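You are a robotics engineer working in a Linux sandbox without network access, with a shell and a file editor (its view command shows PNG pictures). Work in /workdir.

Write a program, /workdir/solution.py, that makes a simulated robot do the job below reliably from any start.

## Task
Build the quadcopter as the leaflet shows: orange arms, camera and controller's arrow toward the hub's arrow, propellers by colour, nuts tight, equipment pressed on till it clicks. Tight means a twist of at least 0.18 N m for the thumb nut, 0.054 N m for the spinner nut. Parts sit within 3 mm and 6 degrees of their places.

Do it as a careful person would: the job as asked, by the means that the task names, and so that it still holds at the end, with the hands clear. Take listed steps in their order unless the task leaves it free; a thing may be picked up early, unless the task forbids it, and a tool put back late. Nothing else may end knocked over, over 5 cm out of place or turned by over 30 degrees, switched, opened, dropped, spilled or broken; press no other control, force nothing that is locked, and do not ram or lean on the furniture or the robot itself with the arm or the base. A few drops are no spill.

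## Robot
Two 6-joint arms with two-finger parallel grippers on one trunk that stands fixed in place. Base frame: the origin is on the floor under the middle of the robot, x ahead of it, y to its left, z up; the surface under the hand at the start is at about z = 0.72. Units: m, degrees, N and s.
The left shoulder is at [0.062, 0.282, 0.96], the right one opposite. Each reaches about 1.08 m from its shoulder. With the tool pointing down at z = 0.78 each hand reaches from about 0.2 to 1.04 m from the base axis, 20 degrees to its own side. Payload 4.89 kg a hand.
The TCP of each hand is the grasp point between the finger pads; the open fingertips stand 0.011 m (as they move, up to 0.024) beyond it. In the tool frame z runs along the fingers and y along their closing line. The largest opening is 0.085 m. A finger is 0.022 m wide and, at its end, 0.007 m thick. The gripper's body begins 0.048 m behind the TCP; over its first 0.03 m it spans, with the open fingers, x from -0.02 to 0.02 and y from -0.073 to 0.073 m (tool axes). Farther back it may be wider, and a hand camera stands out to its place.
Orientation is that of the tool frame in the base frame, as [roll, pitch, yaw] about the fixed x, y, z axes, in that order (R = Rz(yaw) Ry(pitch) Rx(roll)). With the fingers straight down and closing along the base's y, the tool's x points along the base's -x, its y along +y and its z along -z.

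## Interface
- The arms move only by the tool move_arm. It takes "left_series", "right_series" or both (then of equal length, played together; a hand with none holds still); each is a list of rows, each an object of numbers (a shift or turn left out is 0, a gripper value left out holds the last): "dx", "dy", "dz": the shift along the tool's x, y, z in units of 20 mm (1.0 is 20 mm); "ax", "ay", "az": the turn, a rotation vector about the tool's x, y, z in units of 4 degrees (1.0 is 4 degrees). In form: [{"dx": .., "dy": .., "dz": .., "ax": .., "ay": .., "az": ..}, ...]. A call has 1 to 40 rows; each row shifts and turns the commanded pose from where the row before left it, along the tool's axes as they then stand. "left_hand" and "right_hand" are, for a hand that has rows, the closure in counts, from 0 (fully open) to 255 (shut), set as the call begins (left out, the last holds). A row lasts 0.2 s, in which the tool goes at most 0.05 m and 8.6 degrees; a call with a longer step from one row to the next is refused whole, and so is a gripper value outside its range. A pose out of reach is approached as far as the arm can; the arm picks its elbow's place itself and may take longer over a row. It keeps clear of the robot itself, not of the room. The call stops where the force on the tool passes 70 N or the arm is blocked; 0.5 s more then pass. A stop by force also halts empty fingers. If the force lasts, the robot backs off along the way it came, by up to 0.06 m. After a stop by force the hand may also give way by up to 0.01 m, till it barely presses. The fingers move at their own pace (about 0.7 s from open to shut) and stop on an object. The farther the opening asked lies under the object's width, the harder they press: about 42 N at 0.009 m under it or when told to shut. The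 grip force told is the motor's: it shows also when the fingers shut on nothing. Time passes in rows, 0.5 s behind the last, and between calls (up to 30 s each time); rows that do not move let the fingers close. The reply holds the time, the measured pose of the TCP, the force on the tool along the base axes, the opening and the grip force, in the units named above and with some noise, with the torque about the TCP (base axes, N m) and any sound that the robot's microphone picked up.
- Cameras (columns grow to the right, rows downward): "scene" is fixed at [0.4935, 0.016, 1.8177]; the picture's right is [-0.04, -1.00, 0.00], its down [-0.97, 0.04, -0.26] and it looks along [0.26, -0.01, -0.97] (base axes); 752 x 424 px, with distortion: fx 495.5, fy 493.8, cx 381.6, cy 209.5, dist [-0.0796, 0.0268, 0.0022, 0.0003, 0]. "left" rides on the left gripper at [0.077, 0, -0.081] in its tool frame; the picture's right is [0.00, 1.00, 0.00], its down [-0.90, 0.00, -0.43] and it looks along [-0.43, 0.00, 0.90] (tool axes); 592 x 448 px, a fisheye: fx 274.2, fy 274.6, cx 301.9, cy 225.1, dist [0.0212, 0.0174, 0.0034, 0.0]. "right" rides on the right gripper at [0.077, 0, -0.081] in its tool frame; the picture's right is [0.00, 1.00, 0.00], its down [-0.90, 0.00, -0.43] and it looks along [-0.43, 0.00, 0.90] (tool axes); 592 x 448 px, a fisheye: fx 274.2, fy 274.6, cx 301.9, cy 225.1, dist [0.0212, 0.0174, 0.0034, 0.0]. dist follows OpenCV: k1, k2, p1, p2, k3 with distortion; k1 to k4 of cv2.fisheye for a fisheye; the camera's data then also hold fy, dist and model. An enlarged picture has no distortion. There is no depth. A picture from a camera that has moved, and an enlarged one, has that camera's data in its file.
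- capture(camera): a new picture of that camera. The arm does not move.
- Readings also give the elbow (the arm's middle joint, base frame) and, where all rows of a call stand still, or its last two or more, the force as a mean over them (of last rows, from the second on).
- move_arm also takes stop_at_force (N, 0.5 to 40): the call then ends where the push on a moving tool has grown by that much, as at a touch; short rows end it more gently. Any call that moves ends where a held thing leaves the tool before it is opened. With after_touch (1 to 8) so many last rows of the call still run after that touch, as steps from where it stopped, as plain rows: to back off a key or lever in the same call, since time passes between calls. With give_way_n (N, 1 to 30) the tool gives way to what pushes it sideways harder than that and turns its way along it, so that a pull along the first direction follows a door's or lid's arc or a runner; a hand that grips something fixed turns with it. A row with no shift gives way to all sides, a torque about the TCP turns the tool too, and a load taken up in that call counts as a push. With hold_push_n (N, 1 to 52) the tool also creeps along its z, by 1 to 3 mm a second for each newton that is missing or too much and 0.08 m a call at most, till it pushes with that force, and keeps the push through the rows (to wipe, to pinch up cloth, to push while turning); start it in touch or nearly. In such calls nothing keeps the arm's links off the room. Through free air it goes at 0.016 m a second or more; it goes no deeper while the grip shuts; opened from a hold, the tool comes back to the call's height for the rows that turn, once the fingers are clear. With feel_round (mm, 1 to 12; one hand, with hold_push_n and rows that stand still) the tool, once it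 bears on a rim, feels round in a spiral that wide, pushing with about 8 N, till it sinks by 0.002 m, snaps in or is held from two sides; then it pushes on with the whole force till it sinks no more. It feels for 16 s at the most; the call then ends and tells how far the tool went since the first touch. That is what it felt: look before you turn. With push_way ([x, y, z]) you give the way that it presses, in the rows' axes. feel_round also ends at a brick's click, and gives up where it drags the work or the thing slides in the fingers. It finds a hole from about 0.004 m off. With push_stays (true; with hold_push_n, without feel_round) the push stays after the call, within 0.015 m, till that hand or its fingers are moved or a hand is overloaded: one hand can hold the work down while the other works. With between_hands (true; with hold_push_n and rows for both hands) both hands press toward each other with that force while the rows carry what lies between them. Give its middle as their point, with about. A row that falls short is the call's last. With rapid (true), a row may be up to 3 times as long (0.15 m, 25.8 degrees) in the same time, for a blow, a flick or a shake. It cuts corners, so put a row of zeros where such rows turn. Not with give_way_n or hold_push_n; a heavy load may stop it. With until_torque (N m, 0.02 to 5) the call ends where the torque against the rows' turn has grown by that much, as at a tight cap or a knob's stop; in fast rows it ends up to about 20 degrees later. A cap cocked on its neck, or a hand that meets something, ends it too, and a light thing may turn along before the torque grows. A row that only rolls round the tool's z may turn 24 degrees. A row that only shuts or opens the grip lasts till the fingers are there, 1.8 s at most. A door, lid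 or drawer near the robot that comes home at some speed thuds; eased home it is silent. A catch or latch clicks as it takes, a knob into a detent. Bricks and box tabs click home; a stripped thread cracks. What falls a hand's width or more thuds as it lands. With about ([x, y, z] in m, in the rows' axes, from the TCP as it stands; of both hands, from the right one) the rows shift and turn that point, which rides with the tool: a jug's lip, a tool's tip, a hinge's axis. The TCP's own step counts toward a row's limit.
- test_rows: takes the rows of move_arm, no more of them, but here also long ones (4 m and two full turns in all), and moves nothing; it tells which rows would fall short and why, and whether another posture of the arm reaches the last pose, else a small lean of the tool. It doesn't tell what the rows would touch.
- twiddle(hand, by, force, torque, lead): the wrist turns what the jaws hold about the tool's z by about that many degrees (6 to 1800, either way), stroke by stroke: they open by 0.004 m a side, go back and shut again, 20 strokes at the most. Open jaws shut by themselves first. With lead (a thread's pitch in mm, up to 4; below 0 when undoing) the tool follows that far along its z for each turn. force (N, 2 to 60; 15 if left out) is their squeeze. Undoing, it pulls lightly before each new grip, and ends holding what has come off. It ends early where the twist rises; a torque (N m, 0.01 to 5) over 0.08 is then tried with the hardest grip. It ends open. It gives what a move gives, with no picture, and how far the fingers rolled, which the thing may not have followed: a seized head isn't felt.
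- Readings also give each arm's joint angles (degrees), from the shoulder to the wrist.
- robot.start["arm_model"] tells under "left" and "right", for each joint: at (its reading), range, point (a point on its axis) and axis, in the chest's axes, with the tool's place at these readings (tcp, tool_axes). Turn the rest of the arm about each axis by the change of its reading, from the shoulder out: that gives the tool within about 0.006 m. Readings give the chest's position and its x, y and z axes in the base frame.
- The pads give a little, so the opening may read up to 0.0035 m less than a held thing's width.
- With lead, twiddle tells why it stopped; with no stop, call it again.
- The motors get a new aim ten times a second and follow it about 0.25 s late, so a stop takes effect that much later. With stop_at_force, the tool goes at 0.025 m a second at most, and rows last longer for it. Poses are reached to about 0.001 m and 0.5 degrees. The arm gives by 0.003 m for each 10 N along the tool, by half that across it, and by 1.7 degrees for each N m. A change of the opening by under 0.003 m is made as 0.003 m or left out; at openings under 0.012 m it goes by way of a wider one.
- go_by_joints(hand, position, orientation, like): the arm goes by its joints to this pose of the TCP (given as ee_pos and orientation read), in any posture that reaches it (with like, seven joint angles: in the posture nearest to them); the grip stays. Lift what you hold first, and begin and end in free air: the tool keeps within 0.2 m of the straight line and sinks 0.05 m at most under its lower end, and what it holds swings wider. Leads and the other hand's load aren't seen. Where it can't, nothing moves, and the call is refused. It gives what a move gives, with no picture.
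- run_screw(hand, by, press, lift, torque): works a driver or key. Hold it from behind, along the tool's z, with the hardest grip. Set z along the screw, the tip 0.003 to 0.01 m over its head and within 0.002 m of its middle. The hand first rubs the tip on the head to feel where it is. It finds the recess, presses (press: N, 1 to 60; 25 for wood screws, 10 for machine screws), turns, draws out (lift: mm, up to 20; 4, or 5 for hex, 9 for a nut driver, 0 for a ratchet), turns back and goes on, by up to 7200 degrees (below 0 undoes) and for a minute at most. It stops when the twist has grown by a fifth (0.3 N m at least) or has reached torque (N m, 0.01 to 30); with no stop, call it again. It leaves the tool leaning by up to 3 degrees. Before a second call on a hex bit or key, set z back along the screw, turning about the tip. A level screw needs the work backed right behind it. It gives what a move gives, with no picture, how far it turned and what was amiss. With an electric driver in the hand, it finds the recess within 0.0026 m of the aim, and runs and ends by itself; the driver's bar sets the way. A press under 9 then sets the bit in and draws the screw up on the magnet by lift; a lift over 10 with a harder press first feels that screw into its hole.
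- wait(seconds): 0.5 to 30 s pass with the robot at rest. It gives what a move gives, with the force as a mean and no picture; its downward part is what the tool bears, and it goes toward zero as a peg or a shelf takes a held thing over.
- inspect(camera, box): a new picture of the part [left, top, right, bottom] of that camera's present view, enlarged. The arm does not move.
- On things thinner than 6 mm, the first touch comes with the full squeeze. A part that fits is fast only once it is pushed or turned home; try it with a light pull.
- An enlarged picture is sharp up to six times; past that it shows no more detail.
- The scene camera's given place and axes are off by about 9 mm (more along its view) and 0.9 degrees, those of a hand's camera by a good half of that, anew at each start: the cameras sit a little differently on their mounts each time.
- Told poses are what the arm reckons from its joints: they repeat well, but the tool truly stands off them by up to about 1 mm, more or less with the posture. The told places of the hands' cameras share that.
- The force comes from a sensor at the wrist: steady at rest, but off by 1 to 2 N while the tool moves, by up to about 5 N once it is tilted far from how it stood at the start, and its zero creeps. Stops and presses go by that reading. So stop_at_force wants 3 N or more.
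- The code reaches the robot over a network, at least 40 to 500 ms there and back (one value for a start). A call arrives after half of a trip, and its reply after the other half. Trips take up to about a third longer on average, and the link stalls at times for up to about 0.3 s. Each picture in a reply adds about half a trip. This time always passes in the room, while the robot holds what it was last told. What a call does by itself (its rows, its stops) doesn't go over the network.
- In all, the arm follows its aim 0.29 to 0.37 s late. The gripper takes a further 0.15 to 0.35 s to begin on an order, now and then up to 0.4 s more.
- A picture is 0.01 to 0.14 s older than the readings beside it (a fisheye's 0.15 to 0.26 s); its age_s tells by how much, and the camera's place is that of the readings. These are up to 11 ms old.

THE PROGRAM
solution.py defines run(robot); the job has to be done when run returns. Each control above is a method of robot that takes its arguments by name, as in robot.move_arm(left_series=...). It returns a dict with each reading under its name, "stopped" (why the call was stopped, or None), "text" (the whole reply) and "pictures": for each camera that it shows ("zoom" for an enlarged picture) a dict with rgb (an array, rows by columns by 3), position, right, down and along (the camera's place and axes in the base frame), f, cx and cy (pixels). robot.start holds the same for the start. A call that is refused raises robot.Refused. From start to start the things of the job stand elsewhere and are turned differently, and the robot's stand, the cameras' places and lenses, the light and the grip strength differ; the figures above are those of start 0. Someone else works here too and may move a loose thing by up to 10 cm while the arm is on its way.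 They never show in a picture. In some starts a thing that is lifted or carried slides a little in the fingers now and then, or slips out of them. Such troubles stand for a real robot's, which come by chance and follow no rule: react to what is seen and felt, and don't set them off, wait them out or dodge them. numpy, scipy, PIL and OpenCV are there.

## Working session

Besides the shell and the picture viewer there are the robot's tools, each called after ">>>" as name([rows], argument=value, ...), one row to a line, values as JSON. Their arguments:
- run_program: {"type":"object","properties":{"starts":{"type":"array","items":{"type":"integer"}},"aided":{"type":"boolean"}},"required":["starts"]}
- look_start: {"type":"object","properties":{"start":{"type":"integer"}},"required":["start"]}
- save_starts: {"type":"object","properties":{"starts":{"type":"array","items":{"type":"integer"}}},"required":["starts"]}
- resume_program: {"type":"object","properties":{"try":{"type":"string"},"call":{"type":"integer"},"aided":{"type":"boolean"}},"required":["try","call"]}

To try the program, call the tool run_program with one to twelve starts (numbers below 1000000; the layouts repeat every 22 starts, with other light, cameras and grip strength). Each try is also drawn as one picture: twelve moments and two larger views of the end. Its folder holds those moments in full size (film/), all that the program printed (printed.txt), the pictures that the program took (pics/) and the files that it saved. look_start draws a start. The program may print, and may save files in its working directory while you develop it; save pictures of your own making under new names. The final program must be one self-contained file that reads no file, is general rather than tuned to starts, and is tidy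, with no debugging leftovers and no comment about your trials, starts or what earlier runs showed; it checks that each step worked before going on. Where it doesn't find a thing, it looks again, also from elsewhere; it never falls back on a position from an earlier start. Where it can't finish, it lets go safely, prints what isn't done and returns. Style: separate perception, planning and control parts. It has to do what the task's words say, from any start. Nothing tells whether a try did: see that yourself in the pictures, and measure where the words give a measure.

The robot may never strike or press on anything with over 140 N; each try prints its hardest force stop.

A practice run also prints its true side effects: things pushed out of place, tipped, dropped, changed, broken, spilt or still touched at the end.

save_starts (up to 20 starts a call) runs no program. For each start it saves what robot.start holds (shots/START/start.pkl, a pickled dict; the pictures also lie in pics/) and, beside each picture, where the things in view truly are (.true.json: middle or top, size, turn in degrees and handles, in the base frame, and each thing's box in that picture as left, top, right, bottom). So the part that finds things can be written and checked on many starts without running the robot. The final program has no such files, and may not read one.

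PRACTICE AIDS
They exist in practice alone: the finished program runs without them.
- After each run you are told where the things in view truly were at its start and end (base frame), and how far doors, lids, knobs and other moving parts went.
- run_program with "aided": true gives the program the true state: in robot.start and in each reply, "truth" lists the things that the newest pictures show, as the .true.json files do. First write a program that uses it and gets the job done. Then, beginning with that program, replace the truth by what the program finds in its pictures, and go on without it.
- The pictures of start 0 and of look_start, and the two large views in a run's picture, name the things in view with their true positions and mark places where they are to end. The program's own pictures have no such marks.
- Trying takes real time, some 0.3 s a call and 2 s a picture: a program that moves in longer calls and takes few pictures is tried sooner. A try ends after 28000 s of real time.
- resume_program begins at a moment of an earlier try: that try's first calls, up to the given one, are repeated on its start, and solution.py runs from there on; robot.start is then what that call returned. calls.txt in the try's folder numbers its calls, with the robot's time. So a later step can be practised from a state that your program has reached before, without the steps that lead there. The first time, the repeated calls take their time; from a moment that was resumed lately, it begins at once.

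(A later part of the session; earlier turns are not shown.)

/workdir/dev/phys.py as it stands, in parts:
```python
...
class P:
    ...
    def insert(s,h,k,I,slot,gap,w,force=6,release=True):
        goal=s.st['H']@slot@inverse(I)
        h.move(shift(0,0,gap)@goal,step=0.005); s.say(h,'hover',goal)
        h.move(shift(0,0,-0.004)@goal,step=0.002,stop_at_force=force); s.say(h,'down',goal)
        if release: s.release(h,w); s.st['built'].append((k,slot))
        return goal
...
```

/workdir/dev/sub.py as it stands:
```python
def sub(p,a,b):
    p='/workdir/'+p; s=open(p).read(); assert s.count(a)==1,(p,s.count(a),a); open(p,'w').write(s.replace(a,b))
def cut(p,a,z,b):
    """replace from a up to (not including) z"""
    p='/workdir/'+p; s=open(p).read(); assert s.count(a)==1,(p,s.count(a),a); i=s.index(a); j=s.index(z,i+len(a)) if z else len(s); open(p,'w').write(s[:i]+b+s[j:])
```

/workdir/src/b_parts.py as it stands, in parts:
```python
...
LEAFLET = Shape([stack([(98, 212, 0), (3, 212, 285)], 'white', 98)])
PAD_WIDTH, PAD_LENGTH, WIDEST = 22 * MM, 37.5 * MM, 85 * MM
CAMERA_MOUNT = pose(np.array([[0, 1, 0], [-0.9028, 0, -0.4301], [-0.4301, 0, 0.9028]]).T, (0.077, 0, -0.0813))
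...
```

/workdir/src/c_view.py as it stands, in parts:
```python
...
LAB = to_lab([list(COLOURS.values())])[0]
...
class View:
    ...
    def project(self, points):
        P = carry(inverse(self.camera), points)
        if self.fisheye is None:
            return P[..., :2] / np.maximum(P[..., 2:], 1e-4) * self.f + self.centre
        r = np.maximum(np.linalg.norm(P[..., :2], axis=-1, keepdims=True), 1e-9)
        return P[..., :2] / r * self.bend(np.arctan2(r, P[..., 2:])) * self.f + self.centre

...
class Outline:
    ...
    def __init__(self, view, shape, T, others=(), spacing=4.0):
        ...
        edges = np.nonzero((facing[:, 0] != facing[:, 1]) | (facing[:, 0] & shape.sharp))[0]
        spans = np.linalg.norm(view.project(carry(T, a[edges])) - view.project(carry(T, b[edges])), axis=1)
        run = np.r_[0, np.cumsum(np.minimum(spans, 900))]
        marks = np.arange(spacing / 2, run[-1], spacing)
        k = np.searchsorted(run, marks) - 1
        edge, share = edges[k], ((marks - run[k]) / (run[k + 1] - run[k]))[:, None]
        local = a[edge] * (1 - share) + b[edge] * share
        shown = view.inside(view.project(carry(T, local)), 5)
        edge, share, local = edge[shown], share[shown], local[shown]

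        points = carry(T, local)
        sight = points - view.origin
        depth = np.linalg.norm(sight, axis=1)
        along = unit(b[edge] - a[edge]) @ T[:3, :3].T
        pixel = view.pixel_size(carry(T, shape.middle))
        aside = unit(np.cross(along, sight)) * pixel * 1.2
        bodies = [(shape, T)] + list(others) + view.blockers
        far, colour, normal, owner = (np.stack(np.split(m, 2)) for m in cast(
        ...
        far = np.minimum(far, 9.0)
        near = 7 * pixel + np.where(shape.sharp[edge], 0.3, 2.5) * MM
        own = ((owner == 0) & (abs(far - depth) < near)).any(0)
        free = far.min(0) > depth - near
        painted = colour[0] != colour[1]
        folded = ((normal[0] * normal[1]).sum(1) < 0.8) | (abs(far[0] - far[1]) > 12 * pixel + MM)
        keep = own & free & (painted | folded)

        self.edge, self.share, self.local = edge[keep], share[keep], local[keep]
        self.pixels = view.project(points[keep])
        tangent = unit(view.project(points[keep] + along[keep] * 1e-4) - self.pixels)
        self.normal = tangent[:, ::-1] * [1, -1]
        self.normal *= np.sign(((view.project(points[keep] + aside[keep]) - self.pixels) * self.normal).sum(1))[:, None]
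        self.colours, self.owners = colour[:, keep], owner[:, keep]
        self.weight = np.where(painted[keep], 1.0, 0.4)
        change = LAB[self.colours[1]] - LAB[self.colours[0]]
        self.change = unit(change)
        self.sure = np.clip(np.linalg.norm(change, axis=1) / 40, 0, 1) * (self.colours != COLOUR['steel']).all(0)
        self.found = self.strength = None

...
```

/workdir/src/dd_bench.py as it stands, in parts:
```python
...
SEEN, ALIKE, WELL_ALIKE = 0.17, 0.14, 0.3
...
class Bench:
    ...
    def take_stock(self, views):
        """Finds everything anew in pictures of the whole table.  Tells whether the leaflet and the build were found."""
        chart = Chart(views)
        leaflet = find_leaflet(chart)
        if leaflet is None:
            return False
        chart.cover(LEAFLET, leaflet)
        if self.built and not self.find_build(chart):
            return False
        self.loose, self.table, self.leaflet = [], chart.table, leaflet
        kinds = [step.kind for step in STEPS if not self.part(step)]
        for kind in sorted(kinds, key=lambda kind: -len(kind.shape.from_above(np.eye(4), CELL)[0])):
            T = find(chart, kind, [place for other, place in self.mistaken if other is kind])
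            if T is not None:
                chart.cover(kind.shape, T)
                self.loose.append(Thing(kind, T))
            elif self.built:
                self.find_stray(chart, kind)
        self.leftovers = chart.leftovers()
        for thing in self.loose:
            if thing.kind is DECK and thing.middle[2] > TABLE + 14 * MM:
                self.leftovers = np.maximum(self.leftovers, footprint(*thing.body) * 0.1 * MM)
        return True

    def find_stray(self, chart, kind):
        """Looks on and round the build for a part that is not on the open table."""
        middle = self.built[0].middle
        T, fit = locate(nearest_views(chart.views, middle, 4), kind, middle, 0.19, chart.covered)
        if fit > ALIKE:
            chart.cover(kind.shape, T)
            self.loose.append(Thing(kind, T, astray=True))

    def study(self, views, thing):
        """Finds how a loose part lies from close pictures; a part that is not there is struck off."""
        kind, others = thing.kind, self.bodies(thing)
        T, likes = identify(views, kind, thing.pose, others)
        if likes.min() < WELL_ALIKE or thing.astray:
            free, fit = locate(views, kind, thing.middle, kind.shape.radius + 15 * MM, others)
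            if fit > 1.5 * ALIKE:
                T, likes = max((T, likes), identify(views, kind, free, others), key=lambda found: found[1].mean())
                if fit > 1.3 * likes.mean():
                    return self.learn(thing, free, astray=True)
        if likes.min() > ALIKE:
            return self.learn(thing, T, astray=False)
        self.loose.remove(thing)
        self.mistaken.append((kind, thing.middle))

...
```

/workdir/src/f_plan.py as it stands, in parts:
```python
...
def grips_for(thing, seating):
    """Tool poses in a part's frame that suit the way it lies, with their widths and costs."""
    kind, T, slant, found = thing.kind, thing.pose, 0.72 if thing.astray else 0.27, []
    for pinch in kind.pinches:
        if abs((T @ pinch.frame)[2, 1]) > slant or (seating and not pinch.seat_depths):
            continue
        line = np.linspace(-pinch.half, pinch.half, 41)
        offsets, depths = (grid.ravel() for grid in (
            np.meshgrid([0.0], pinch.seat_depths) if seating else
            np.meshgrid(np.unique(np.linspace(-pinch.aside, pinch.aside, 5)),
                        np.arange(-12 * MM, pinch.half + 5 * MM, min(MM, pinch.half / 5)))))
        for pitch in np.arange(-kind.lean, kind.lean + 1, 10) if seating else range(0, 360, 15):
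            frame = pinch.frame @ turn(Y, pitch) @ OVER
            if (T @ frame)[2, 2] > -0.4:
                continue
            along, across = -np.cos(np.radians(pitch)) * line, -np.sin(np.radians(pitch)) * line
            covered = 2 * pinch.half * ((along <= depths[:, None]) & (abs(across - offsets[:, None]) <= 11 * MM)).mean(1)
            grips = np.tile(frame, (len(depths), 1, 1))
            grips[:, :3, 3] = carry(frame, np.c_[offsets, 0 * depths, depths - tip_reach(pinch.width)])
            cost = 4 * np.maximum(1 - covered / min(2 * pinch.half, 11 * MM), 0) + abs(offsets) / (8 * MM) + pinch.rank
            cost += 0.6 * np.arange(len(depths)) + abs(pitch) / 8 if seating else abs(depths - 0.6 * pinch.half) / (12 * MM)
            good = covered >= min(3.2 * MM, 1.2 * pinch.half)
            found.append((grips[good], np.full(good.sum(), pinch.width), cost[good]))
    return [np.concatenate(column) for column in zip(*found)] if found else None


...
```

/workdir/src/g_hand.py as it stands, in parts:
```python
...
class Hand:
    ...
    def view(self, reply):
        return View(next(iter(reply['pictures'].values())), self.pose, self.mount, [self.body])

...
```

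```bash
cd /workdir; cat > /tmp/e3.py <<'EOF'
import sys; sys.path.insert(0,'dev')
from sub import *
b='src/dd_bench.py'
sub(b,"        if likes.min() > ALIKE:\n","        if likes.min() > ALIKE or likes.mean() > WELL_ALIKE:\n")
sub(b,"""            elif self.built:
                self.find_stray(chart, kind)
""","""                continue
            self.mistaken = [(other, place) for other, place in self.mistaken if other is not kind]
            if self.built:
                self.find_stray(chart, kind)
""")
v='src/c_view.py'
sub(v,"        edge, share, local = edge[shown], share[shown], local[shown]\n","        edge, local = edge[shown], local[shown]\n")
sub(v,"        self.edge, self.share, self.local = edge[keep], share[keep], local[keep]\n        self.pixels = view.project(points[keep])\n","        self.local, self.pixels = local[keep], view.project(points[keep])\n")
sub(v,"""        self.colours, self.owners = colour[:, keep], owner[:, keep]
        self.weight = np.where(painted[keep], 1.0, 0.4)
        change = LAB[self.colours[1]] - LAB[self.colours[0]]
""","""        self.weight, colours = np.where(painted[keep], 1.0, 0.4), colour[:, keep]
        change = LAB[colours[1]] - LAB[colours[0]]
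""")
sub(v,"(self.colours != COLOUR","(colours != COLOUR")
sub('src/b_parts.py',"PAD_WIDTH, PAD_LENGTH, WIDEST = 22 * MM, 37.5 * MM, 85 * MM","PAD_WIDTH, WIDEST = 22 * MM, 85 * MM")
EOF
python3 /tmp/e3.py; grep -n "\.colours\|\.owners\|\.edge\b\|PAD_LENGTH" dev/core.py dev/harness.py src/*.py; python3 dev/lint.py | grep -v "unused local" | cut -c1-200; cat solution.py; cat dev/core.py
```

```text
unused globals ['colour', 'run']
unused members []
foreign attrs Refused T accumulate all any append argmax argmin as_matrix as_rotvec astype at capture choice copy default_rng det equations get inspect inv items join max mean min move_arm neighbors n
2515 lines; over 120: 31 max 134
import sys; sys.path.insert(0,'/workdir/dev')
from harness import go
def run(robot): go(robot)
import glob,os,pickle,sys,json,time
for _f in sorted(glob.glob('/workdir/src/*.py')):
    exec(compile(open(_f).read(),_f,'exec'))
sys.path.insert(0,'/workdir/dev')
from mont import mont
np.set_printoptions(suppress=True,precision=3,linewidth=200)
def told(pic):
    R=np.stack([pic['right'],pic['down'],pic['along']],1); u,_,v=np.linalg.svd(R)
    return pose(u@v,pic['position'])
def draw(view,shape,T,others=(),im=None,col=(0,0,255),sp=3):
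    im=view.rgb[:,:,::-1].copy() if im is None else im
    o=Outline(view,shape,T,others,sp)
    for u in o.pixels: 
        x,y=np.round(u).astype(int); im[y,x]=col
    return im
```

>>> run_program(starts=[18,1,13,0,8,9], aided=true)

```text
start 18: the program ran to its end; ended at 2595 s after 813 calls; force stops 0; side effects: none; picture: runs/021_start18/film.png
truly, at the start (base frame, m): quadcopter hub middle [0.825, -0.125, 0.743], turned -159.0 degrees; motor arm middle [0.688, 0.057, 0.748], turned 66.0 degrees; motor arm middle [0.816, 0.192, 0.755], turned -174.0 degrees; motor arm middle [0.823, 0.133, 0.755], turned -174.0 degrees; motor arm middle [0.596, 0.142, 0.748], turned -73.0 degrees; top deck middle [1.056, 0.256, 0.737], turned 123.0 degrees; small propeller middle [0.752, -0.314, 0.725], turned -17.0 degrees; small propeller middle [0.74, -0.483, 0.725], turned -16.0 degrees; small propeller middle [0.705, -0.376, 0.725], turned 6.0 degrees; small propeller middle [0.732, -0.598, 0.725], turned -66.0 degrees; thumb nut middle [0.823, 0.007, 0.726], turned 12.0 degrees; flight controller middle [0.959, -0.23, 0.727], turned -104.0 degrees; small battery middle [0.888, -0.243, 0.731], turned 172.0 degrees; nose camera middle [0.97, -0.334, 0.731], turned -151.0 degrees; snap canopy middle [1.086, -0.572, 0.734], turned -28.0 degrees; compass mast middle [1.04, -0.452, 0.734], turned 18.0 degrees
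truly, at the end (base frame, m): quadcopter hub middle [0.568, -0.141, 0.744], turned -5.0 degrees; motor arm middle [0.62, -0.2, 0.755], turned -48.0 degrees; motor arm middle [0.509, -0.193, 0.755], turned -138.0 degrees; motor arm middle [0.627, -0.089, 0.755], turned 43.0 degrees; motor arm middle [0.516, -0.083, 0.755], turned 133.0 degrees; top deck middle [0.569, -0.135, 0.757], turned -4.0 degrees; small propeller middle [0.475, -0.224, 0.776], turned -48.0 degrees; small propeller middle [0.651, -0.235, 0.776], turned 43.0 degrees; small propeller middle [0.661, -0.058, 0.776], turned -47.0 degrees; small propeller middle [0.485, -0.049, 0.776], turned 42.0 degrees; thumb nut middle [0.568, -0.141, 0.759], turned -26.0 degrees; small battery middle [0.572, -0.09, 0.764], turned 177.0 degrees; nose camera middle [0.563, -0.228, 0.764], turned -4.0 degrees; snap canopy middle [0.567, -0.165, 0.767], turned -3.0 degrees; compass mast middle [0.575, -0.044, 0.779], turned 145.0 degrees; spinner nut middle [0.485, -0.049, 0.793], turned -77.0 degrees
Step 6: the fingers did not close on the canopy as they should.

start 1: the program ran to its end; ended at 2500 s after 773 calls; force stops 0; side effects: none; picture: runs/021_start1/film.png
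truly, at the start (base frame, m): quadcopter hub middle [0.879, -0.162, 0.743], turned -142.0 degrees; motor arm middle [0.859, 0.021, 0.748], turned 20.0 degrees; motor arm middle [0.75, 0.22, 0.748], turned 8.0 degrees; motor arm middle [0.636, 0.061, 0.748], turned 34.0 degrees; motor arm middle [0.762, 0.316, 0.748], turned -157.0 degrees; top deck middle [0.998, 0.317, 0.736], turned -123.0 degrees; small propeller middle [0.719, -0.288, 0.725], turned -11.0 degrees; small propeller middle [0.636, -0.376, 0.725], turned -6.0 degrees; small propeller middle [0.803, -0.366, 0.725], turned 4.0 degrees; small propeller middle [0.634, -0.505, 0.725], turned -143.0 degrees; thumb nut middle [0.95, -0.048, 0.726], turned -11.0 degrees; flight controller middle [0.964, -0.329, 0.727], turned -117.0 degrees; small battery middle [0.719, -0.205, 0.731], turned 23.0 degrees; nose camera middle [1.037, -0.321, 0.731], turned 44.0 degrees; snap canopy middle [1.042, -0.508, 0.734], turned -118.0 degrees; compass mast middle [0.725, -0.078, 0.734], turned -49.0 degrees
truly, at the end (base frame, m): quadcopter hub middle [0.589, 0.061, 0.743], turned -3.0 degrees; motor arm middle [0.533, 0.006, 0.755], turned -135.0 degrees; motor arm middle [0.643, 0.004, 0.755], turned -45.0 degrees; motor arm middle [0.535, 0.117, 0.755], turned 135.0 degrees; motor arm middle [0.645, 0.115, 0.755], turned 45.0 degrees; top deck middle [0.59, 0.067, 0.757], turned -1.0 degrees; small propeller middle [0.5, -0.026, 0.776], turned -44.0 degrees; small propeller middle [0.676, -0.028, 0.776], turned 45.0 degrees; small propeller middle [0.678, 0.148, 0.776], turned -45.0 degrees; small propeller middle [0.502, 0.149, 0.776], turned -135.0 degrees; thumb nut middle [0.589, 0.061, 0.759], turned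 -24.0 degrees; small battery middle [0.59, 0.113, 0.764], turned 179.0 degrees; nose camera middle [0.588, -0.026, 0.764], turned -1.0 degrees; snap canopy middle [0.589, 0.037, 0.767], turned 179.0 degrees; compass mast middle [0.591, 0.158, 0.779], turned 19.0 degrees; spinner nut middle [0.676, -0.028, 0.793], turned -49.0 degrees

start 13: the program ran to its end; ended at 2390 s after 742 calls; force stops 0; side effects: none; picture: runs/021_start13/film.png
truly, at the start (base frame, m): quadcopter hub middle [0.777, -0.073, 0.743], turned -93.0 degrees; motor arm middle [0.631, 0.004, 0.748], turned 26.0 degrees; motor arm middle [0.762, 0.235, 0.755], turned -177.0 degrees; motor arm middle [0.765, 0.175, 0.755], turned -177.0 degrees; motor arm middle [0.759, 0.295, 0.755], turned -177.0 degrees; top deck middle [0.903, 0.153, 0.74], turned 178.0 degrees; small propeller middle [0.825, -0.224, 0.725], turned 173.0 degrees; small propeller middle [0.737, -0.415, 0.725], turned -17.0 degrees; small propeller middle [0.703, -0.317, 0.725], turned 180.0 degrees; small propeller middle [0.729, -0.488, 0.725], turned -7.0 degrees; thumb nut middle [0.891, -0.106, 0.726], turned -20.0 degrees; flight controller middle [0.943, -0.326, 0.727], turned -89.0 degrees; small battery middle [1.087, -0.465, 0.731], turned -139.0 degrees; nose camera middle [1.028, -0.435, 0.731], turned -177.0 degrees; snap canopy middle [0.956, -0.55, 0.734], turned -120.0 degrees; compass mast middle [0.817, -0.289, 0.734], turned 2.0 degrees
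truly, at the end (base frame, m): quadcopter hub middle [0.55, -0.161, 0.744], turned 162.0 degrees; motor arm middle [0.513, -0.092, 0.755], turned 120.0 degrees; motor arm middle [0.619, -0.123, 0.755], turned 30.0 degrees; motor arm middle [0.587, -0.23, 0.755], turned -62.0 degrees; motor arm middle [0.481, -0.198, 0.755], turned -151.0 degrees; top deck middle [0.548, -0.167, 0.757], turned 164.0 degrees; small propeller middle [0.441, -0.221, 0.776], turned 120.0 degrees; small propeller middle [0.489, -0.052, 0.776], turned 30.0 degrees; small propeller middle [0.659, -0.1, 0.776], turned 120.0 degrees; small propeller middle [0.608, -0.27, 0.776], turned 29.0 degrees; thumb nut middle [0.55, -0.161, 0.759], turned -69.0 degrees; small battery middle [0.536, -0.211, 0.764], turned 164.0 degrees; nose camera middle [0.574, -0.077, 0.764], turned 164.0 degrees; snap canopy middle [0.557, -0.138, 0.767], turned -16.0 degrees; compass mast middle [0.523, -0.254, 0.779], turned -37.0 degrees; spinner nut middle [0.489, -0.052, 0.793], turned 10.0 degrees
Step 1: the hub slipped out of the fingers.

start 0: the program ran to its end; ended at 2541 s after 797 calls; force stops 0; side effects: none; picture: runs/021_start0/film.png
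truly, at the start (base frame, m): quadcopter hub middle [0.869, 0.019, 0.743], turned 16.0 degrees; motor arm middle [0.671, 0.03, 0.748], turned 26.0 degrees; motor arm middle [0.773, 0.333, 0.755], turned 179.0 degrees; motor arm middle [0.645, 0.163, 0.748], turned -59.0 degrees; motor arm middle [0.773, 0.393, 0.755], turned 179.0 degrees; top deck middle [0.988, 0.333, 0.74], turned -63.0 degrees; small propeller middle [0.661, -0.05, 0.725], turned 17.0 degrees; small propeller middle [0.677, -0.354, 0.725], turned -172.0 degrees; small propeller middle [0.725, -0.296, 0.725], turned 14.0 degrees; small propeller middle [0.777, -0.449, 0.725], turned 163.0 degrees; thumb nut middle [0.977, -0.026, 0.726], turned -40.0 degrees; flight controller middle [0.905, -0.121, 0.727], turned 93.0 degrees; small battery middle [0.695, -0.211, 0.731], turned -56.0 degrees; nose camera middle [0.983, -0.277, 0.731], turned 128.0 degrees; snap canopy middle [0.93, -0.202, 0.734], turned -93.0 degrees; compass mast middle [1.118, -0.336, 0.734], turned -178.0 degrees
truly, at the end (base frame, m): quadcopter hub middle [0.577, -0.141, 0.744], turned -19.0 degrees; motor arm middle [0.612, -0.21, 0.755], turned -62.0 degrees; motor arm middle [0.507, -0.176, 0.755], turned -152.0 degrees; motor arm middle [0.541, -0.071, 0.755], turned 118.0 degrees; motor arm middle [0.647, -0.105, 0.755], turned 28.0 degrees; top deck middle [0.579, -0.134, 0.757], turned -19.0 degrees; small propeller middle [0.688, -0.083, 0.776], turned -62.0 degrees; small propeller middle [0.634, -0.251, 0.776], turned -152.0 degrees; small propeller middle [0.467, -0.197, 0.776], turned -62.0 degrees; small propeller middle [0.519, -0.031, 0.776], turned -152.0 degrees; thumb nut middle [0.577, -0.141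, 0.759], turned -93.0 degrees; flight controller middle [0.563, -0.182, 0.76], turned -19.0 degrees; small battery middle [0.594, -0.091, 0.764], turned -18.0 degrees; nose camera middle [0.549, -0.222, 0.764], turned -19.0 degrees; snap canopy middle [0.57, -0.162, 0.767], turned -19.0 degrees; compass mast middle [0.609, -0.048, 0.779], turned -146.0 degrees
Step 3: the top deck sits badly in the fingers.
Step 8: the white propeller sits badly in the fingers.

start 8: the program ran to its end; ended at 2427 s after 714 calls; force stops 0; side effects: none; picture: runs/021_start8/film.png
truly, at the start (base frame, m): quadcopter hub middle [0.724, 0.126, 0.743], turned -132.0 degrees; motor arm middle [0.743, 0.252, 0.755], turned 176.0 degrees; motor arm middle [0.751, 0.371, 0.755], turned 176.0 degrees; motor arm middle [0.524, 0.237, 0.748], turned 71.0 degrees; motor arm middle [0.642, 0.503, 0.748], turned -136.0 degrees; top deck middle [0.994, 0.373, 0.737], turned -87.0 degrees; small propeller middle [0.689, -0.108, 0.725], turned 151.0 degrees; small propeller middle [0.824, -0.213, 0.725], turned -3.0 degrees; small propeller middle [0.666, -0.237, 0.725], turned -82.0 degrees; small propeller middle [0.771, -0.331, 0.725], turned 54.0 degrees; thumb nut middle [0.916, 0.21, 0.726], turned 106.0 degrees; flight controller middle [0.835, -0.004, 0.727], turned -86.0 degrees; small battery middle [0.618, -0.363, 0.731], turned 21.0 degrees; nose camera middle [0.917, -0.285, 0.731], turned 150.0 degrees; snap canopy middle [0.949, -0.145, 0.734], turned -3.0 degrees; compass mast middle [0.864, -0.077, 0.734], turned 171.0 degrees
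truly, at the end (base frame, m): quadcopter hub middle [0.57, 0.0, 0.744], turned -48.0 degrees; motor arm middle [0.568, -0.078, 0.755], turned -91.0 degrees; motor arm middle [0.492, 0.003, 0.755], turned 180.0 degrees; motor arm middle [0.572, 0.079, 0.755], turned 90.0 degrees; motor arm middle [0.648, -0.002, 0.755], turned 0.0 degrees; top deck middle [0.576, 0.005, 0.757], turned -47.0 degrees; small propeller middle [0.446, 0.003, 0.776], turned 89.0 degrees; small propeller middle [0.567, -0.124, 0.776], turned 0.0 degrees; small propeller middle [0.695, -0.002, 0.776], turned 91.0 degrees; small propeller middle [0.573, 0.125, 0.776], turned -1.0 degrees; thumb nut middle [0.57, 0.0, 0.759], turned 33.0 degrees; flight controller middle [0.538, -0.03, 0.76], turned -47.0 degrees; small battery middle [0.609, 0.036, 0.764], turned 133.0 degrees; nose camera middle [0.507, -0.059, 0.764], turned -47.0 degrees; snap canopy middle [0.553, -0.016, 0.767], turned 133.0 degrees; compass mast middle [0.642, 0.067, 0.779], turned 153.0 degrees
Step 5: the fingers did not close on the battery as they should.

start 9: the program ran to its end; ended at 2439 s after 740 calls; force stops 0; side effects: none; picture: runs/021_start9/film.png
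truly, at the start (base frame, m): quadcopter hub middle [0.709, -0.125, 0.743], turned 65.0 degrees; motor arm middle [0.647, -0.005, 0.748], turned -177.0 degrees; motor arm middle [0.51, 0.282, 0.748], turned -38.0 degrees; motor arm middle [0.638, 0.137, 0.748], turned -3.0 degrees; motor arm middle [0.701, 0.305, 0.755], turned 180.0 degrees; top deck middle [0.903, 0.337, 0.736], turned -65.0 degrees; small propeller middle [0.557, -0.2, 0.725], turned -115.0 degrees; small propeller middle [0.597, -0.414, 0.725], turned 167.0 degrees; small propeller middle [0.783, -0.264, 0.725], turned -25.0 degrees; small propeller middle [0.771, -0.533, 0.725], turned -144.0 degrees; thumb nut middle [0.841, 0.058, 0.726], turned -95.0 degrees; flight controller middle [0.882, -0.238, 0.727], turned 177.0 degrees; small battery middle [0.858, -0.038, 0.731], turned 13.0 degrees; nose camera middle [1.04, -0.373, 0.731], turned -138.0 degrees; snap canopy middle [0.966, -0.474, 0.734], turned -128.0 degrees; compass mast middle [0.686, 0.066, 0.734], turned -95.0 degrees
truly, at the end (base frame, m): quadcopter hub middle [0.561, -0.16, 0.744], turned 163.0 degrees; motor arm middle [0.522, -0.092, 0.755], turned 121.0 degrees; motor arm middle [0.629, -0.121, 0.755], turned 31.0 degrees; motor arm middle [0.599, -0.228, 0.755], turned -59.0 degrees; motor arm middle [0.492, -0.197, 0.755], turned -151.0 degrees; top deck middle [0.56, -0.166, 0.757], turned 165.0 degrees; small propeller middle [0.452, -0.219, 0.776], turned 119.0 degrees; small propeller middle [0.498, -0.051, 0.776], turned -149.0 degrees; small propeller middle [0.669, -0.097, 0.776], turned -59.0 degrees; small propeller middle [0.622, -0.267, 0.776], turned -149.0 degrees; thumb nut middle [0.561,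 -0.16, 0.759], turned 154.0 degrees; small battery middle [0.548, -0.21, 0.764], turned -15.0 degrees; nose camera middle [0.584, -0.076, 0.764], turned 165.0 degrees; snap canopy middle [0.568, -0.137, 0.767], turned -15.0 degrees; compass mast middle [0.536, -0.254, 0.779], turned -34.0 degrees; spinner nut middle [0.499, -0.052, 0.793], turned 5.0 degrees
```

```bash
cd /workdir; ls runs/021_start18 runs/021_start18/film; for s in 18 1 13 0 8 9; do echo == $s; grep -h "SETBACK\|steady\|STOPPED twiddle\|END\|crack\|thud" runs/021_start$s/log.txt | grep -v "torque asked" | cut -c1-150; grep -c "torque asked" runs/021_start$s/log.txt;  awk '/STEP 6/,/DONE 6/' runs/021_start$s/log.txt | grep "twiddle\|DONE\|shut" | cut -c1-100; done
```

```text
runs/021_start18:
calls.txt
dump
film
film.png
keep
log.txt
pics
printed.txt
solution.py

runs/021_start18/film:
00_0s.png
01_48s.png
02_151s.png
03_223s.png
04_358s.png
05_542s.png
06_898s.png
07_1243s.png
08_1535s.png
09_1862s.png
10_2331s.png
11_2595s.png
== 18
  45  105    steady ('[93.9 0.0 10.2]', 'lean 58', 'roll 60') cpu1.3
  45  105    steady ('[-90.9 0.0 13.9]', 'lean 45', 'roll -60') cpu0.7
 199  543    steady ('[-90.9 0.0 13.9]', 'lean 45', 'roll -30') cpu0.4
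 365 1022 SETBACK the fingers did not close on the canopy as they should False
 813 2595 END cpu 183 mem 378 MB
5
 189  476    shut 26.0 F [-0.2 0.3 1.6]
 198  542    twiddle 2 720 [-0.4 -0.1 0.0] F [0.0 0.4 0.7] open 38.7
 205  558    shut 48.0 F [-0.1 1.5 0.3]
 206  602    twiddle 2 720 [-1.2 -0.8 -1.7] F [0.3 -0.1 0.5] open 38.1
 208  650    twiddle 2 720 [-2.2 -1.3 -1.4] F [-0.5 0.2 0.9] open 36.0
 210  672    STOPPED twiddle the twist at the wrist rose to the torque asked for
 210  672    twiddle 2 59 [-2.9 0.4 0.0] F [0.7 -0.7 0.7] open 36.0
 217  688 DONE 6 h-5 a-2 a-2 a-2 a-2 d-3
== 1
  45  106    steady ('[90.9 0.0 13.9]', 'lean 45', 'roll 60') cpu0.6
  45  106    steady ('[-93.9 0.0 10.2]', 'lean 58', 'roll -60') cpu0.8
 234  609    steady ('[-93.9 0.0 10.2]', 'lean 58', 'roll -30') cpu0.6
 773 2500 END cpu 170 mem 391 MB
5
 206  506    shut 24.1 F [-0.3 0.1 1.4]
 224  542    shut 24.4 F [-0.6 -0.1 1.0]
 233  608    twiddle 2 720 [-0.7 -0.6 -0.3] F [-0.6 -0.2 -0.2] open 37.3
 240  625    shut 47.9 F [2.9 -1.1 2.3]
 241  668    twiddle 2 720 [-0.9 -0.6 -1.8] F [0.1 0.4 0.1] open 38.3
 243  728    STOPPED twiddle the twist at the wrist rose to the torque asked for
 243  728    twiddle 2 679 [-1.3 -0.3 -0.4] F [-0.3 -0.2 0.4] open 38.3
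 250  748 DONE 6 h-3 a0 a0 a0 a0 d-1
== 13
  45  104    steady ('[-93.9 0.0 10.2]', 'lean 58', 'roll 60') cpu1.1
  45  104    steady ('[90.9 0.0 13.9]', 'lean 45', 'roll -30') cpu0.6
  58  157 SETBACK the hub slipped out of the fingers True
 252  638    steady ('[90.9 0.0 13.9]', 'lean 45', 'roll -30') cpu0.4
 742 2390 END cpu 167 mem 382 MB
5
 242  570    shut 25.6 F [0.1 -0.5 0.7]
 251  636    twiddle 2 720 [0.0 0.1 -1.2] F [-0.7 -0.9 0.4] open 39.0
 258  652    shut 48.0 F [-0.9 1.1 1.3]
 259  696    twiddle 2 720 [-1.7 -1.4 -1.2] F [-0.2 -0.8 0.0] open 35.8
 261  746    twiddle 2 720 [-0.8 -1.5 -1.5] F [-0.5 -0.6 0.6] open 35.8
 263  768    STOPPED twiddle the twist at the wrist rose to the torque asked for
 263  768    twiddle 2 49 [-0.2 0.3 -0.8] F [-0.3 -0.1 0.4] open 35.8
 270  784 DONE 6 h-3 a1 a0 a-1 a0 d-1
== 0
  45  112    steady ('[93.9 0.0 10.2]', 'lean 58', 'roll 60') cpu1.0
  45  112    steady ('[-90.9 0.0 13.9]', 'lean 45', 'roll -30') cpu0.6
 208  521 SETBACK the top deck sits badly in the fingers False
 281  726    steady ('[-90.9 0.0 13.9]', 'lean 45', 'roll -0') cpu0.5
 594 1500 SETBACK the white propeller sits badly in the fingers False
 797 2540 END cpu 175 mem 360 MB
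5
 248  618    shut 25.6 F [-1.2 -1.2 0.2]
 266  654    shut 25.2 F [-1.3 -0.3 1.1]
 280  725    twiddle 2 720 [-1.4 -0.1 2.3] F [-0.8 0.3 0.7] open 38.0
 287  740    shut 48.0 F [-0.9 1.2 1.5]
 288  794    twiddle 2 720 [-1.4 -0.4 -1.3] F [-0.7 0.1 0.3] open 36.0
 290  848    twiddle 2 720 [-1.5 -1.0 0.8] F [-0.5 -0.1 0.2] open 36.0
 292  867    STOPPED twiddle the twist at the wrist rose to the torque asked for
 292  867    twiddle 2 59 [-2.3 0.0 -0.4] F [-0.7 -0.1 0.3] open 36.0
 299  883 DONE 6 h-4 a-1 a-1 a0 a-1 d-3
== 8
  46  111    steady ('[89.0 0.0 15.6]', 'lean 38', 'roll 90') cpu0.2
  46  111    steady ('[-93.9 0.0 10.2]', 'lean 58', 'roll -30') cpu0.9
 203  572    steady ('[89.0 0.0 15.6]', 'lean 38', 'roll 60') cpu0.2
 263  838 SETBACK the fingers did not close on the battery as they should False
 714 2426 END cpu 145 mem 407 MB
5
 193  506    shut 24.0 F [0.7 0.3 0.4]
 202  570    twiddle 2 720 [0.2 -0.1 -0.9] F [0.5 -0.3 -0.3] open 37.2
 209  586    shut 48.0 F [1.7 1.3 0.8]
 210  637    twiddle 2 720 [0.2 0.0 -2.0] F [0.3 -0.4 -0.3] open 38.4
 212  702    twiddle 2 720 [0.1 0.6 -1.2] F [0.2 -0.3 -0.9] open 38.4
 214  719    STOPPED twiddle the twist at the wrist rose to the torque asked for
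 214  719    twiddle 2 43 [0.3 0.2 0.1] F [0.4 -0.3 0.2] open 39.2
 221  734 DONE 6 h-3 a0 a0 a0 a0 d-2
== 9
  46  108    steady ('[-93.9 0.0 10.2]', 'lean 58', 'roll 60') cpu1.3
  46  108    steady ('[90.9 0.0 13.9]', 'lean 45', 'roll -30') cpu0.7
 230  587    steady ('[-93.9 0.0 10.2]', 'lean 58', 'roll 30') cpu0.9
 740 2439 END cpu 162 mem 412 MB
5
 220  520    shut 25.5 F [-0.6 0.4 0.9]
 229  585    twiddle 2 720 [0.6 -0.4 -1.3] F [-0.8 0.8 0.2] open 38.5
 236  602    shut 47.9 F [0.2 1.7 -0.9]
 237  656    twiddle 2 720 [0.4 0.8 -1.3] F [-0.6 0.5 0.4] open 39.2
 239  710    twiddle 2 720 [0.5 1.4 -1.2] F [-0.2 0.8 0.0] open 36.4
 241  728    STOPPED twiddle the twist at the wrist rose to the torque asked for
 241  728    twiddle 2 61 [-0.3 0.1 -0.2] F [0.2 0.2 0.3] open 36.4
 248  747 DONE 6 h-2 a1 a1 a1 a0 d0
```

View /workdir/runs/021_start18/film.png

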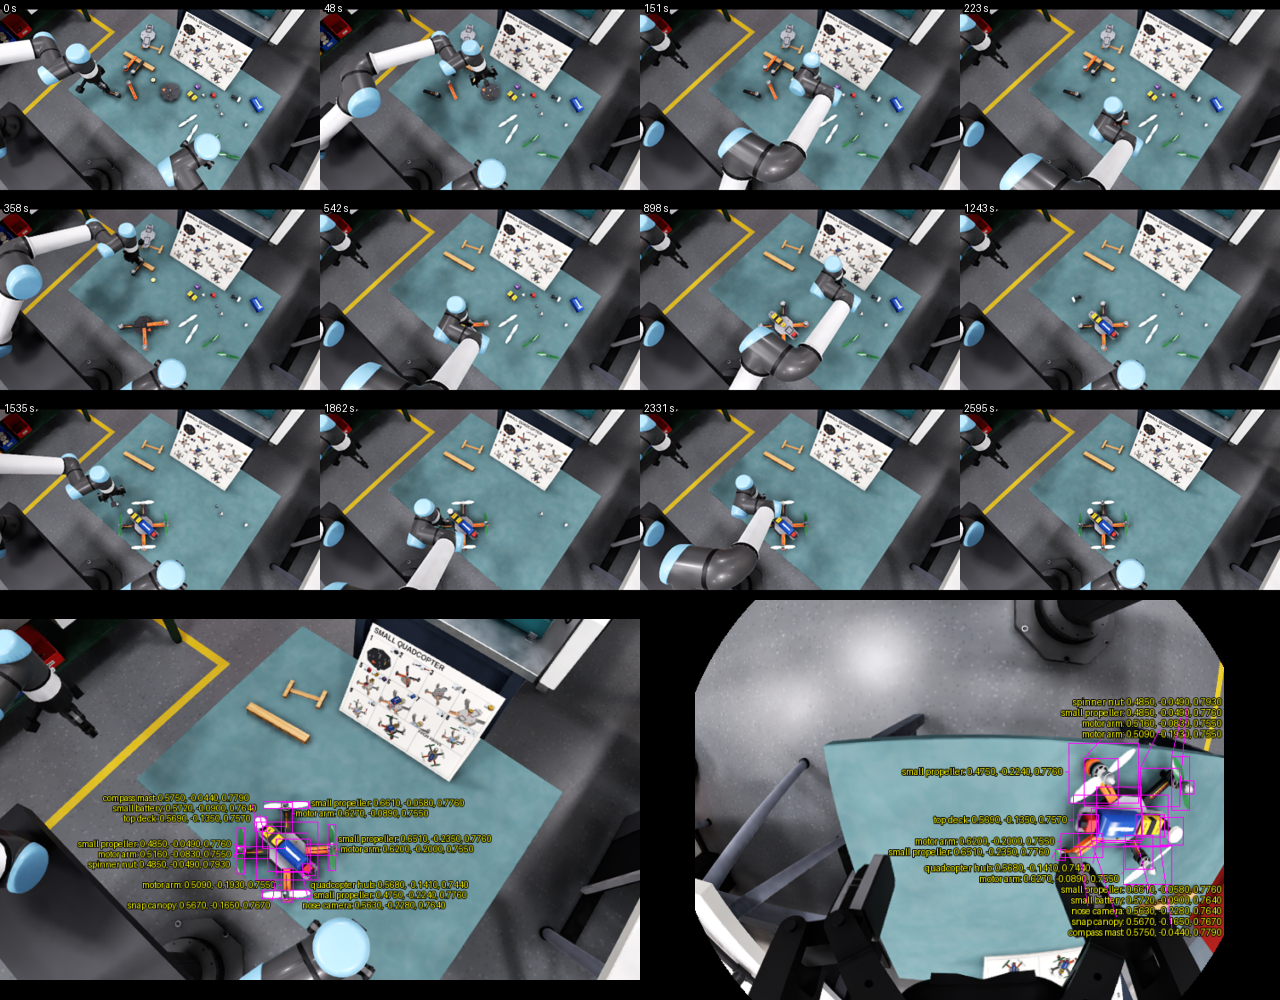

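```bash
cd /workdir; for s in 18 1 13 0 8 9; do echo == $s; grep "DONE [45] " runs/021_start$s/log.txt; awk '/STEP 6/,/DONE 6/' runs/021_start$s/log.txt | grep "sight_anchors\|DONE" | tail -4 | cut -c1-120;  awk '/STEP 12/,/DONE 15/' runs/021_start$s/log.txt | grep "sight_anchors" | awk '{print $4,$6,$10,$11,$12}' | tr '\n' ';' | cut -c1-600; echo; done
```

```text
== 18
 156  388 DONE 4 h0 a0 a0 a0 a0
 179  449 DONE 5 h0 a0 a0 a0 a0 d0
 195  485    sight_anchors topdeck #59 q0.58 [-0.1 0.1 0.0] [-0.0 0.0 -0.0] tr [0.1 0.4 0.6] y0 t0/0
 202  551    sight_anchors topdeck #60 q0.52 [-1.9 0.1 0.1] [0.0 -0.0 -3.4] tr [0.2 1.4 0.7] y-0 t0/0
 217  688    sight_anchors topdeck #61 q0.63 [-0.5 -1.6 -0.3] [-0.0 -0.0 0.4] tr [-0.3 -0.2 0.4] y0 t0/0
 217  688 DONE 6 h-5 a-2 a-2 a-2 a-2 d-3
orangearm q0.71 [-0.0 0.0 1.0];orangearm q0.70 [-0.0 -0.0 0.3];orangearm q0.70 [-0.0 -0.0 -0.3];blackarm q0.70 [0.0 -0.0 1.5];blackarm q0.70 [0.0 -0.0 -0.1];blackarm q0.70 [0.0 -0.0 0.1];orangearm q0.72 [0.0 0.0 1.3];orangearm q0.70 [-0.0 0.0 -0.0];orangearm q0.71 [0.0 0.0 0.0];blackarm q0.68 [-0.0 0.0 1.4];blackarm q0.72 [-0.0 -0.0 -0.0];blackarm q0.69 [-0.0 -0.0 0.1];

== 1
 174  424 DONE 4 h0 a0 a0 a0 a0
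 196  476 DONE 5 h0 a0 a0 a0 a0 d0
 230  550    sight_anchors topdeck #67 q0.64 [0.1 0.3 -0.0] [0.0 0.0 -0.1] tr [-0.2 0.2 -0.2] y-0 t0/0
 237  618    sight_anchors topdeck #68 q0.67 [-1.2 -0.9 0.5] [0.1 -0.0 -1.8] tr [-0.3 -0.8 0.3] y0 t0/0
 250  748    sight_anchors topdeck #69 q0.68 [0.6 0.4 -0.4] [-0.0 0.0 0.3] tr [0.2 -0.4 -0.1] y-1 t0/0
 250  748 DONE 6 h-3 a0 a0 a0 a0 d-1
orangearm q0.79 [0.0 -0.0 1.2];orangearm q0.72 [0.0 -0.0 0.2];orangearm q0.78 [-0.0 -0.0 -0.2];blackarm q0.72 [0.0 -0.0 1.2];blackarm q0.67 [0.0 -0.0 -0.0];blackarm q0.72 [0.0 0.0 0.1];orangearm q0.78 [-0.0 0.0 1.4];orangearm q0.72 [-0.0 -0.0 0.1];orangearm q0.75 [-0.0 -0.0 -0.1];blackarm q0.73 [-0.0 -0.0 1.2];blackarm q0.72 [-0.0 -0.0 -0.2];blackarm q0.73 [0.0 -0.0 0.1];

== 13
 211  493 DONE 4 h1 a1 a1 a0 a1
 232  542 DONE 5 h1 a1 a1 a0 a1 d1
 248  579    sight_anchors topdeck #67 q0.61 [0.0 -0.1 -0.1] [-0.0 0.0 0.0] tr [0.6 0.4 0.0] y-0 t0/0
 255  646    sight_anchors topdeck #68 q0.51 [-0.1 0.1 0.2] [-0.0 -0.1 -1.4] tr [-0.5 0.5 0.2] y-1 t0/0
 270  784    sight_anchors topdeck #69 q0.67 [-0.4 0.1 -0.1] [-0.0 0.0 0.1] tr [0.2 0.6 0.1] y0 t0/0
 270  784 DONE 6 h-3 a1 a0 a-1 a0 d-1
orangearm q0.75 [-0.0 -0.0 1.2];orangearm q0.73 [0.0 -0.0 0.0];orangearm q0.72 [0.0 0.0 -0.0];blackarm q0.72 [0.0 -0.0 -0.6];blackarm q0.73 [0.0 -0.0 0.1];blackarm q0.72 [0.0 -0.0 -0.0];orangearm q0.73 [0.0 -0.0 1.1];orangearm q0.74 [-0.0 -0.0 -0.2];orangearm q0.74 [0.0 -0.0 0.1];blackarm q0.72 [-0.0 -0.0 0.5];blackarm q0.73 [-0.0 -0.0 0.2];blackarm q0.73 [-0.0 0.0 -0.2];

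== 0
 194  481 DONE 4 h0 a0 a0 a0 a1
 238  588 DONE 5 h0 a0 a0 a0 a1 d0
 277  669    sight_anchors topdeck #79 q0.64 [-0.2 0.2 -0.2] [0.0 0.0 -0.0] tr [0.9 -0.1 -0.5] y0 t0/0
 284  734    sight_anchors topdeck #80 q0.58 [-1.8 0.2 0.9] [0.0 -0.1 -3.3] tr [1.1 0.2 0.4] y-0 t0/0
 299  883    sight_anchors topdeck #81 q0.68 [-0.4 -0.1 -0.5] [0.0 0.0 0.1] tr [0.7 0.0 -0.1] y0 t0/0
 299  883 DONE 6 h-4 a-1 a-1 a0 a-1 d-3
orangearm q0.76 [0.0 -0.0 1.5];orangearm q0.74 [0.0 -0.0 0.1];orangearm q0.73 [-0.0 -0.0 -0.1];blackarm q0.73 [0.0 -0.0 2.3];blackarm q0.72 [0.0 -0.0 -0.2];blackarm q0.73 [0.0 -0.0 0.2];orangearm q0.76 [0.0 -0.0 1.9];orangearm q0.74 [-0.0 -0.0 -0.1];orangearm q0.74 [0.0 0.0 0.0];blackarm q0.73 [-0.0 -0.0 1.4];blackarm q0.67 [-0.0 -0.0 -0.1];blackarm q0.73 [-0.0 -0.0 0.1];blackarm q0.73 [-0.0 -0.0 -0.1];blackarm q0.72 [0.0 -0.0 0.1];

== 8
 163  428 DONE 4 h0 a0 a1 a0 a0
 184  481 DONE 5 h0 a0 a1 a0 a0 d0
 199  515    sight_anchors topdeck #59 q0.60 [0.1 -0.1 -0.2] [0.1 0.1 0.1] tr [-0.4 -0.2 0.1] y0 t0/0
 206  579    sight_anchors topdeck #60 q0.49 [0.0 -0.3 0.3] [0.0 -0.0 -2.0] tr [-0.3 -0.4 0.3] y0 t0/0
 221  734    sight_anchors topdeck #61 q0.65 [-0.2 0.2 -0.4] [0.1 0.0 0.2] tr [-0.5 -0.2 -0.1] y1 t0/0
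 221  734 DONE 6 h-3 a0 a0 a0 a0 d-2
orangearm q0.67 [0.0 0.0 1.7];orangearm q0.63 [-0.0 0.0 -0.1];orangearm q0.67 [-0.0 0.0 0.1];blackarm q0.67 [-0.0 -0.0 1.7];blackarm q0.67 [-0.0 -0.0 0.1];blackarm q0.67 [-0.0 -0.0 0.0];orangearm q0.77 [-0.0 0.0 1.3];orangearm q0.73 [-0.0 0.0 0.1];orangearm q0.76 [-0.0 0.0 -0.2];blackarm q0.65 [0.0 0.0 1.6];blackarm q0.65 [0.0 -0.0 0.0];blackarm q0.66 [-0.0 -0.0 -0.1];

== 9
 189  441 DONE 4 h0 a0 a0 a1 a0
 211  499 DONE 5 h0 a0 a0 a1 a0 d1
 226  529    sight_anchors topdeck #67 q0.60 [-0.2 0.2 0.0] [-0.0 -0.0 0.0] tr [0.2 0.6 -0.4] y-1 t0/0
 233  595    sight_anchors topdeck #68 q0.58 [-0.5 0.1 0.6] [-0.1 0.0 -1.3] tr [-0.3 -0.3 0.2] y-0 t0/0
 248  747    sight_anchors topdeck #69 q0.67 [1.0 0.7 -0.5] [-0.0 -0.0 0.3] tr [0.8 0.3 -0.4] y-1 t0/0
 248  747 DONE 6 h-2 a1 a1 a1 a0 d0
orangearm q0.67 [0.0 0.0 1.7];orangearm q0.66 [0.0 0.0 -0.0];orangearm q0.64 [0.0 0.0 0.0];blackarm q0.66 [0.0 -0.0 1.1];blackarm q0.64 [0.0 -0.0 0.0];blackarm q0.66 [0.0 -0.0 0.1];orangearm q0.66 [0.0 -0.0 1.7];orangearm q0.64 [0.0 0.0 -0.2];orangearm q0.64 [0.0 -0.0 0.1];blackarm q0.71 [-0.0 -0.0 -0.2];blackarm q0.70 [-0.0 -0.0 0.0];blackarm q0.71 [0.0 -0.0 0.0];
```

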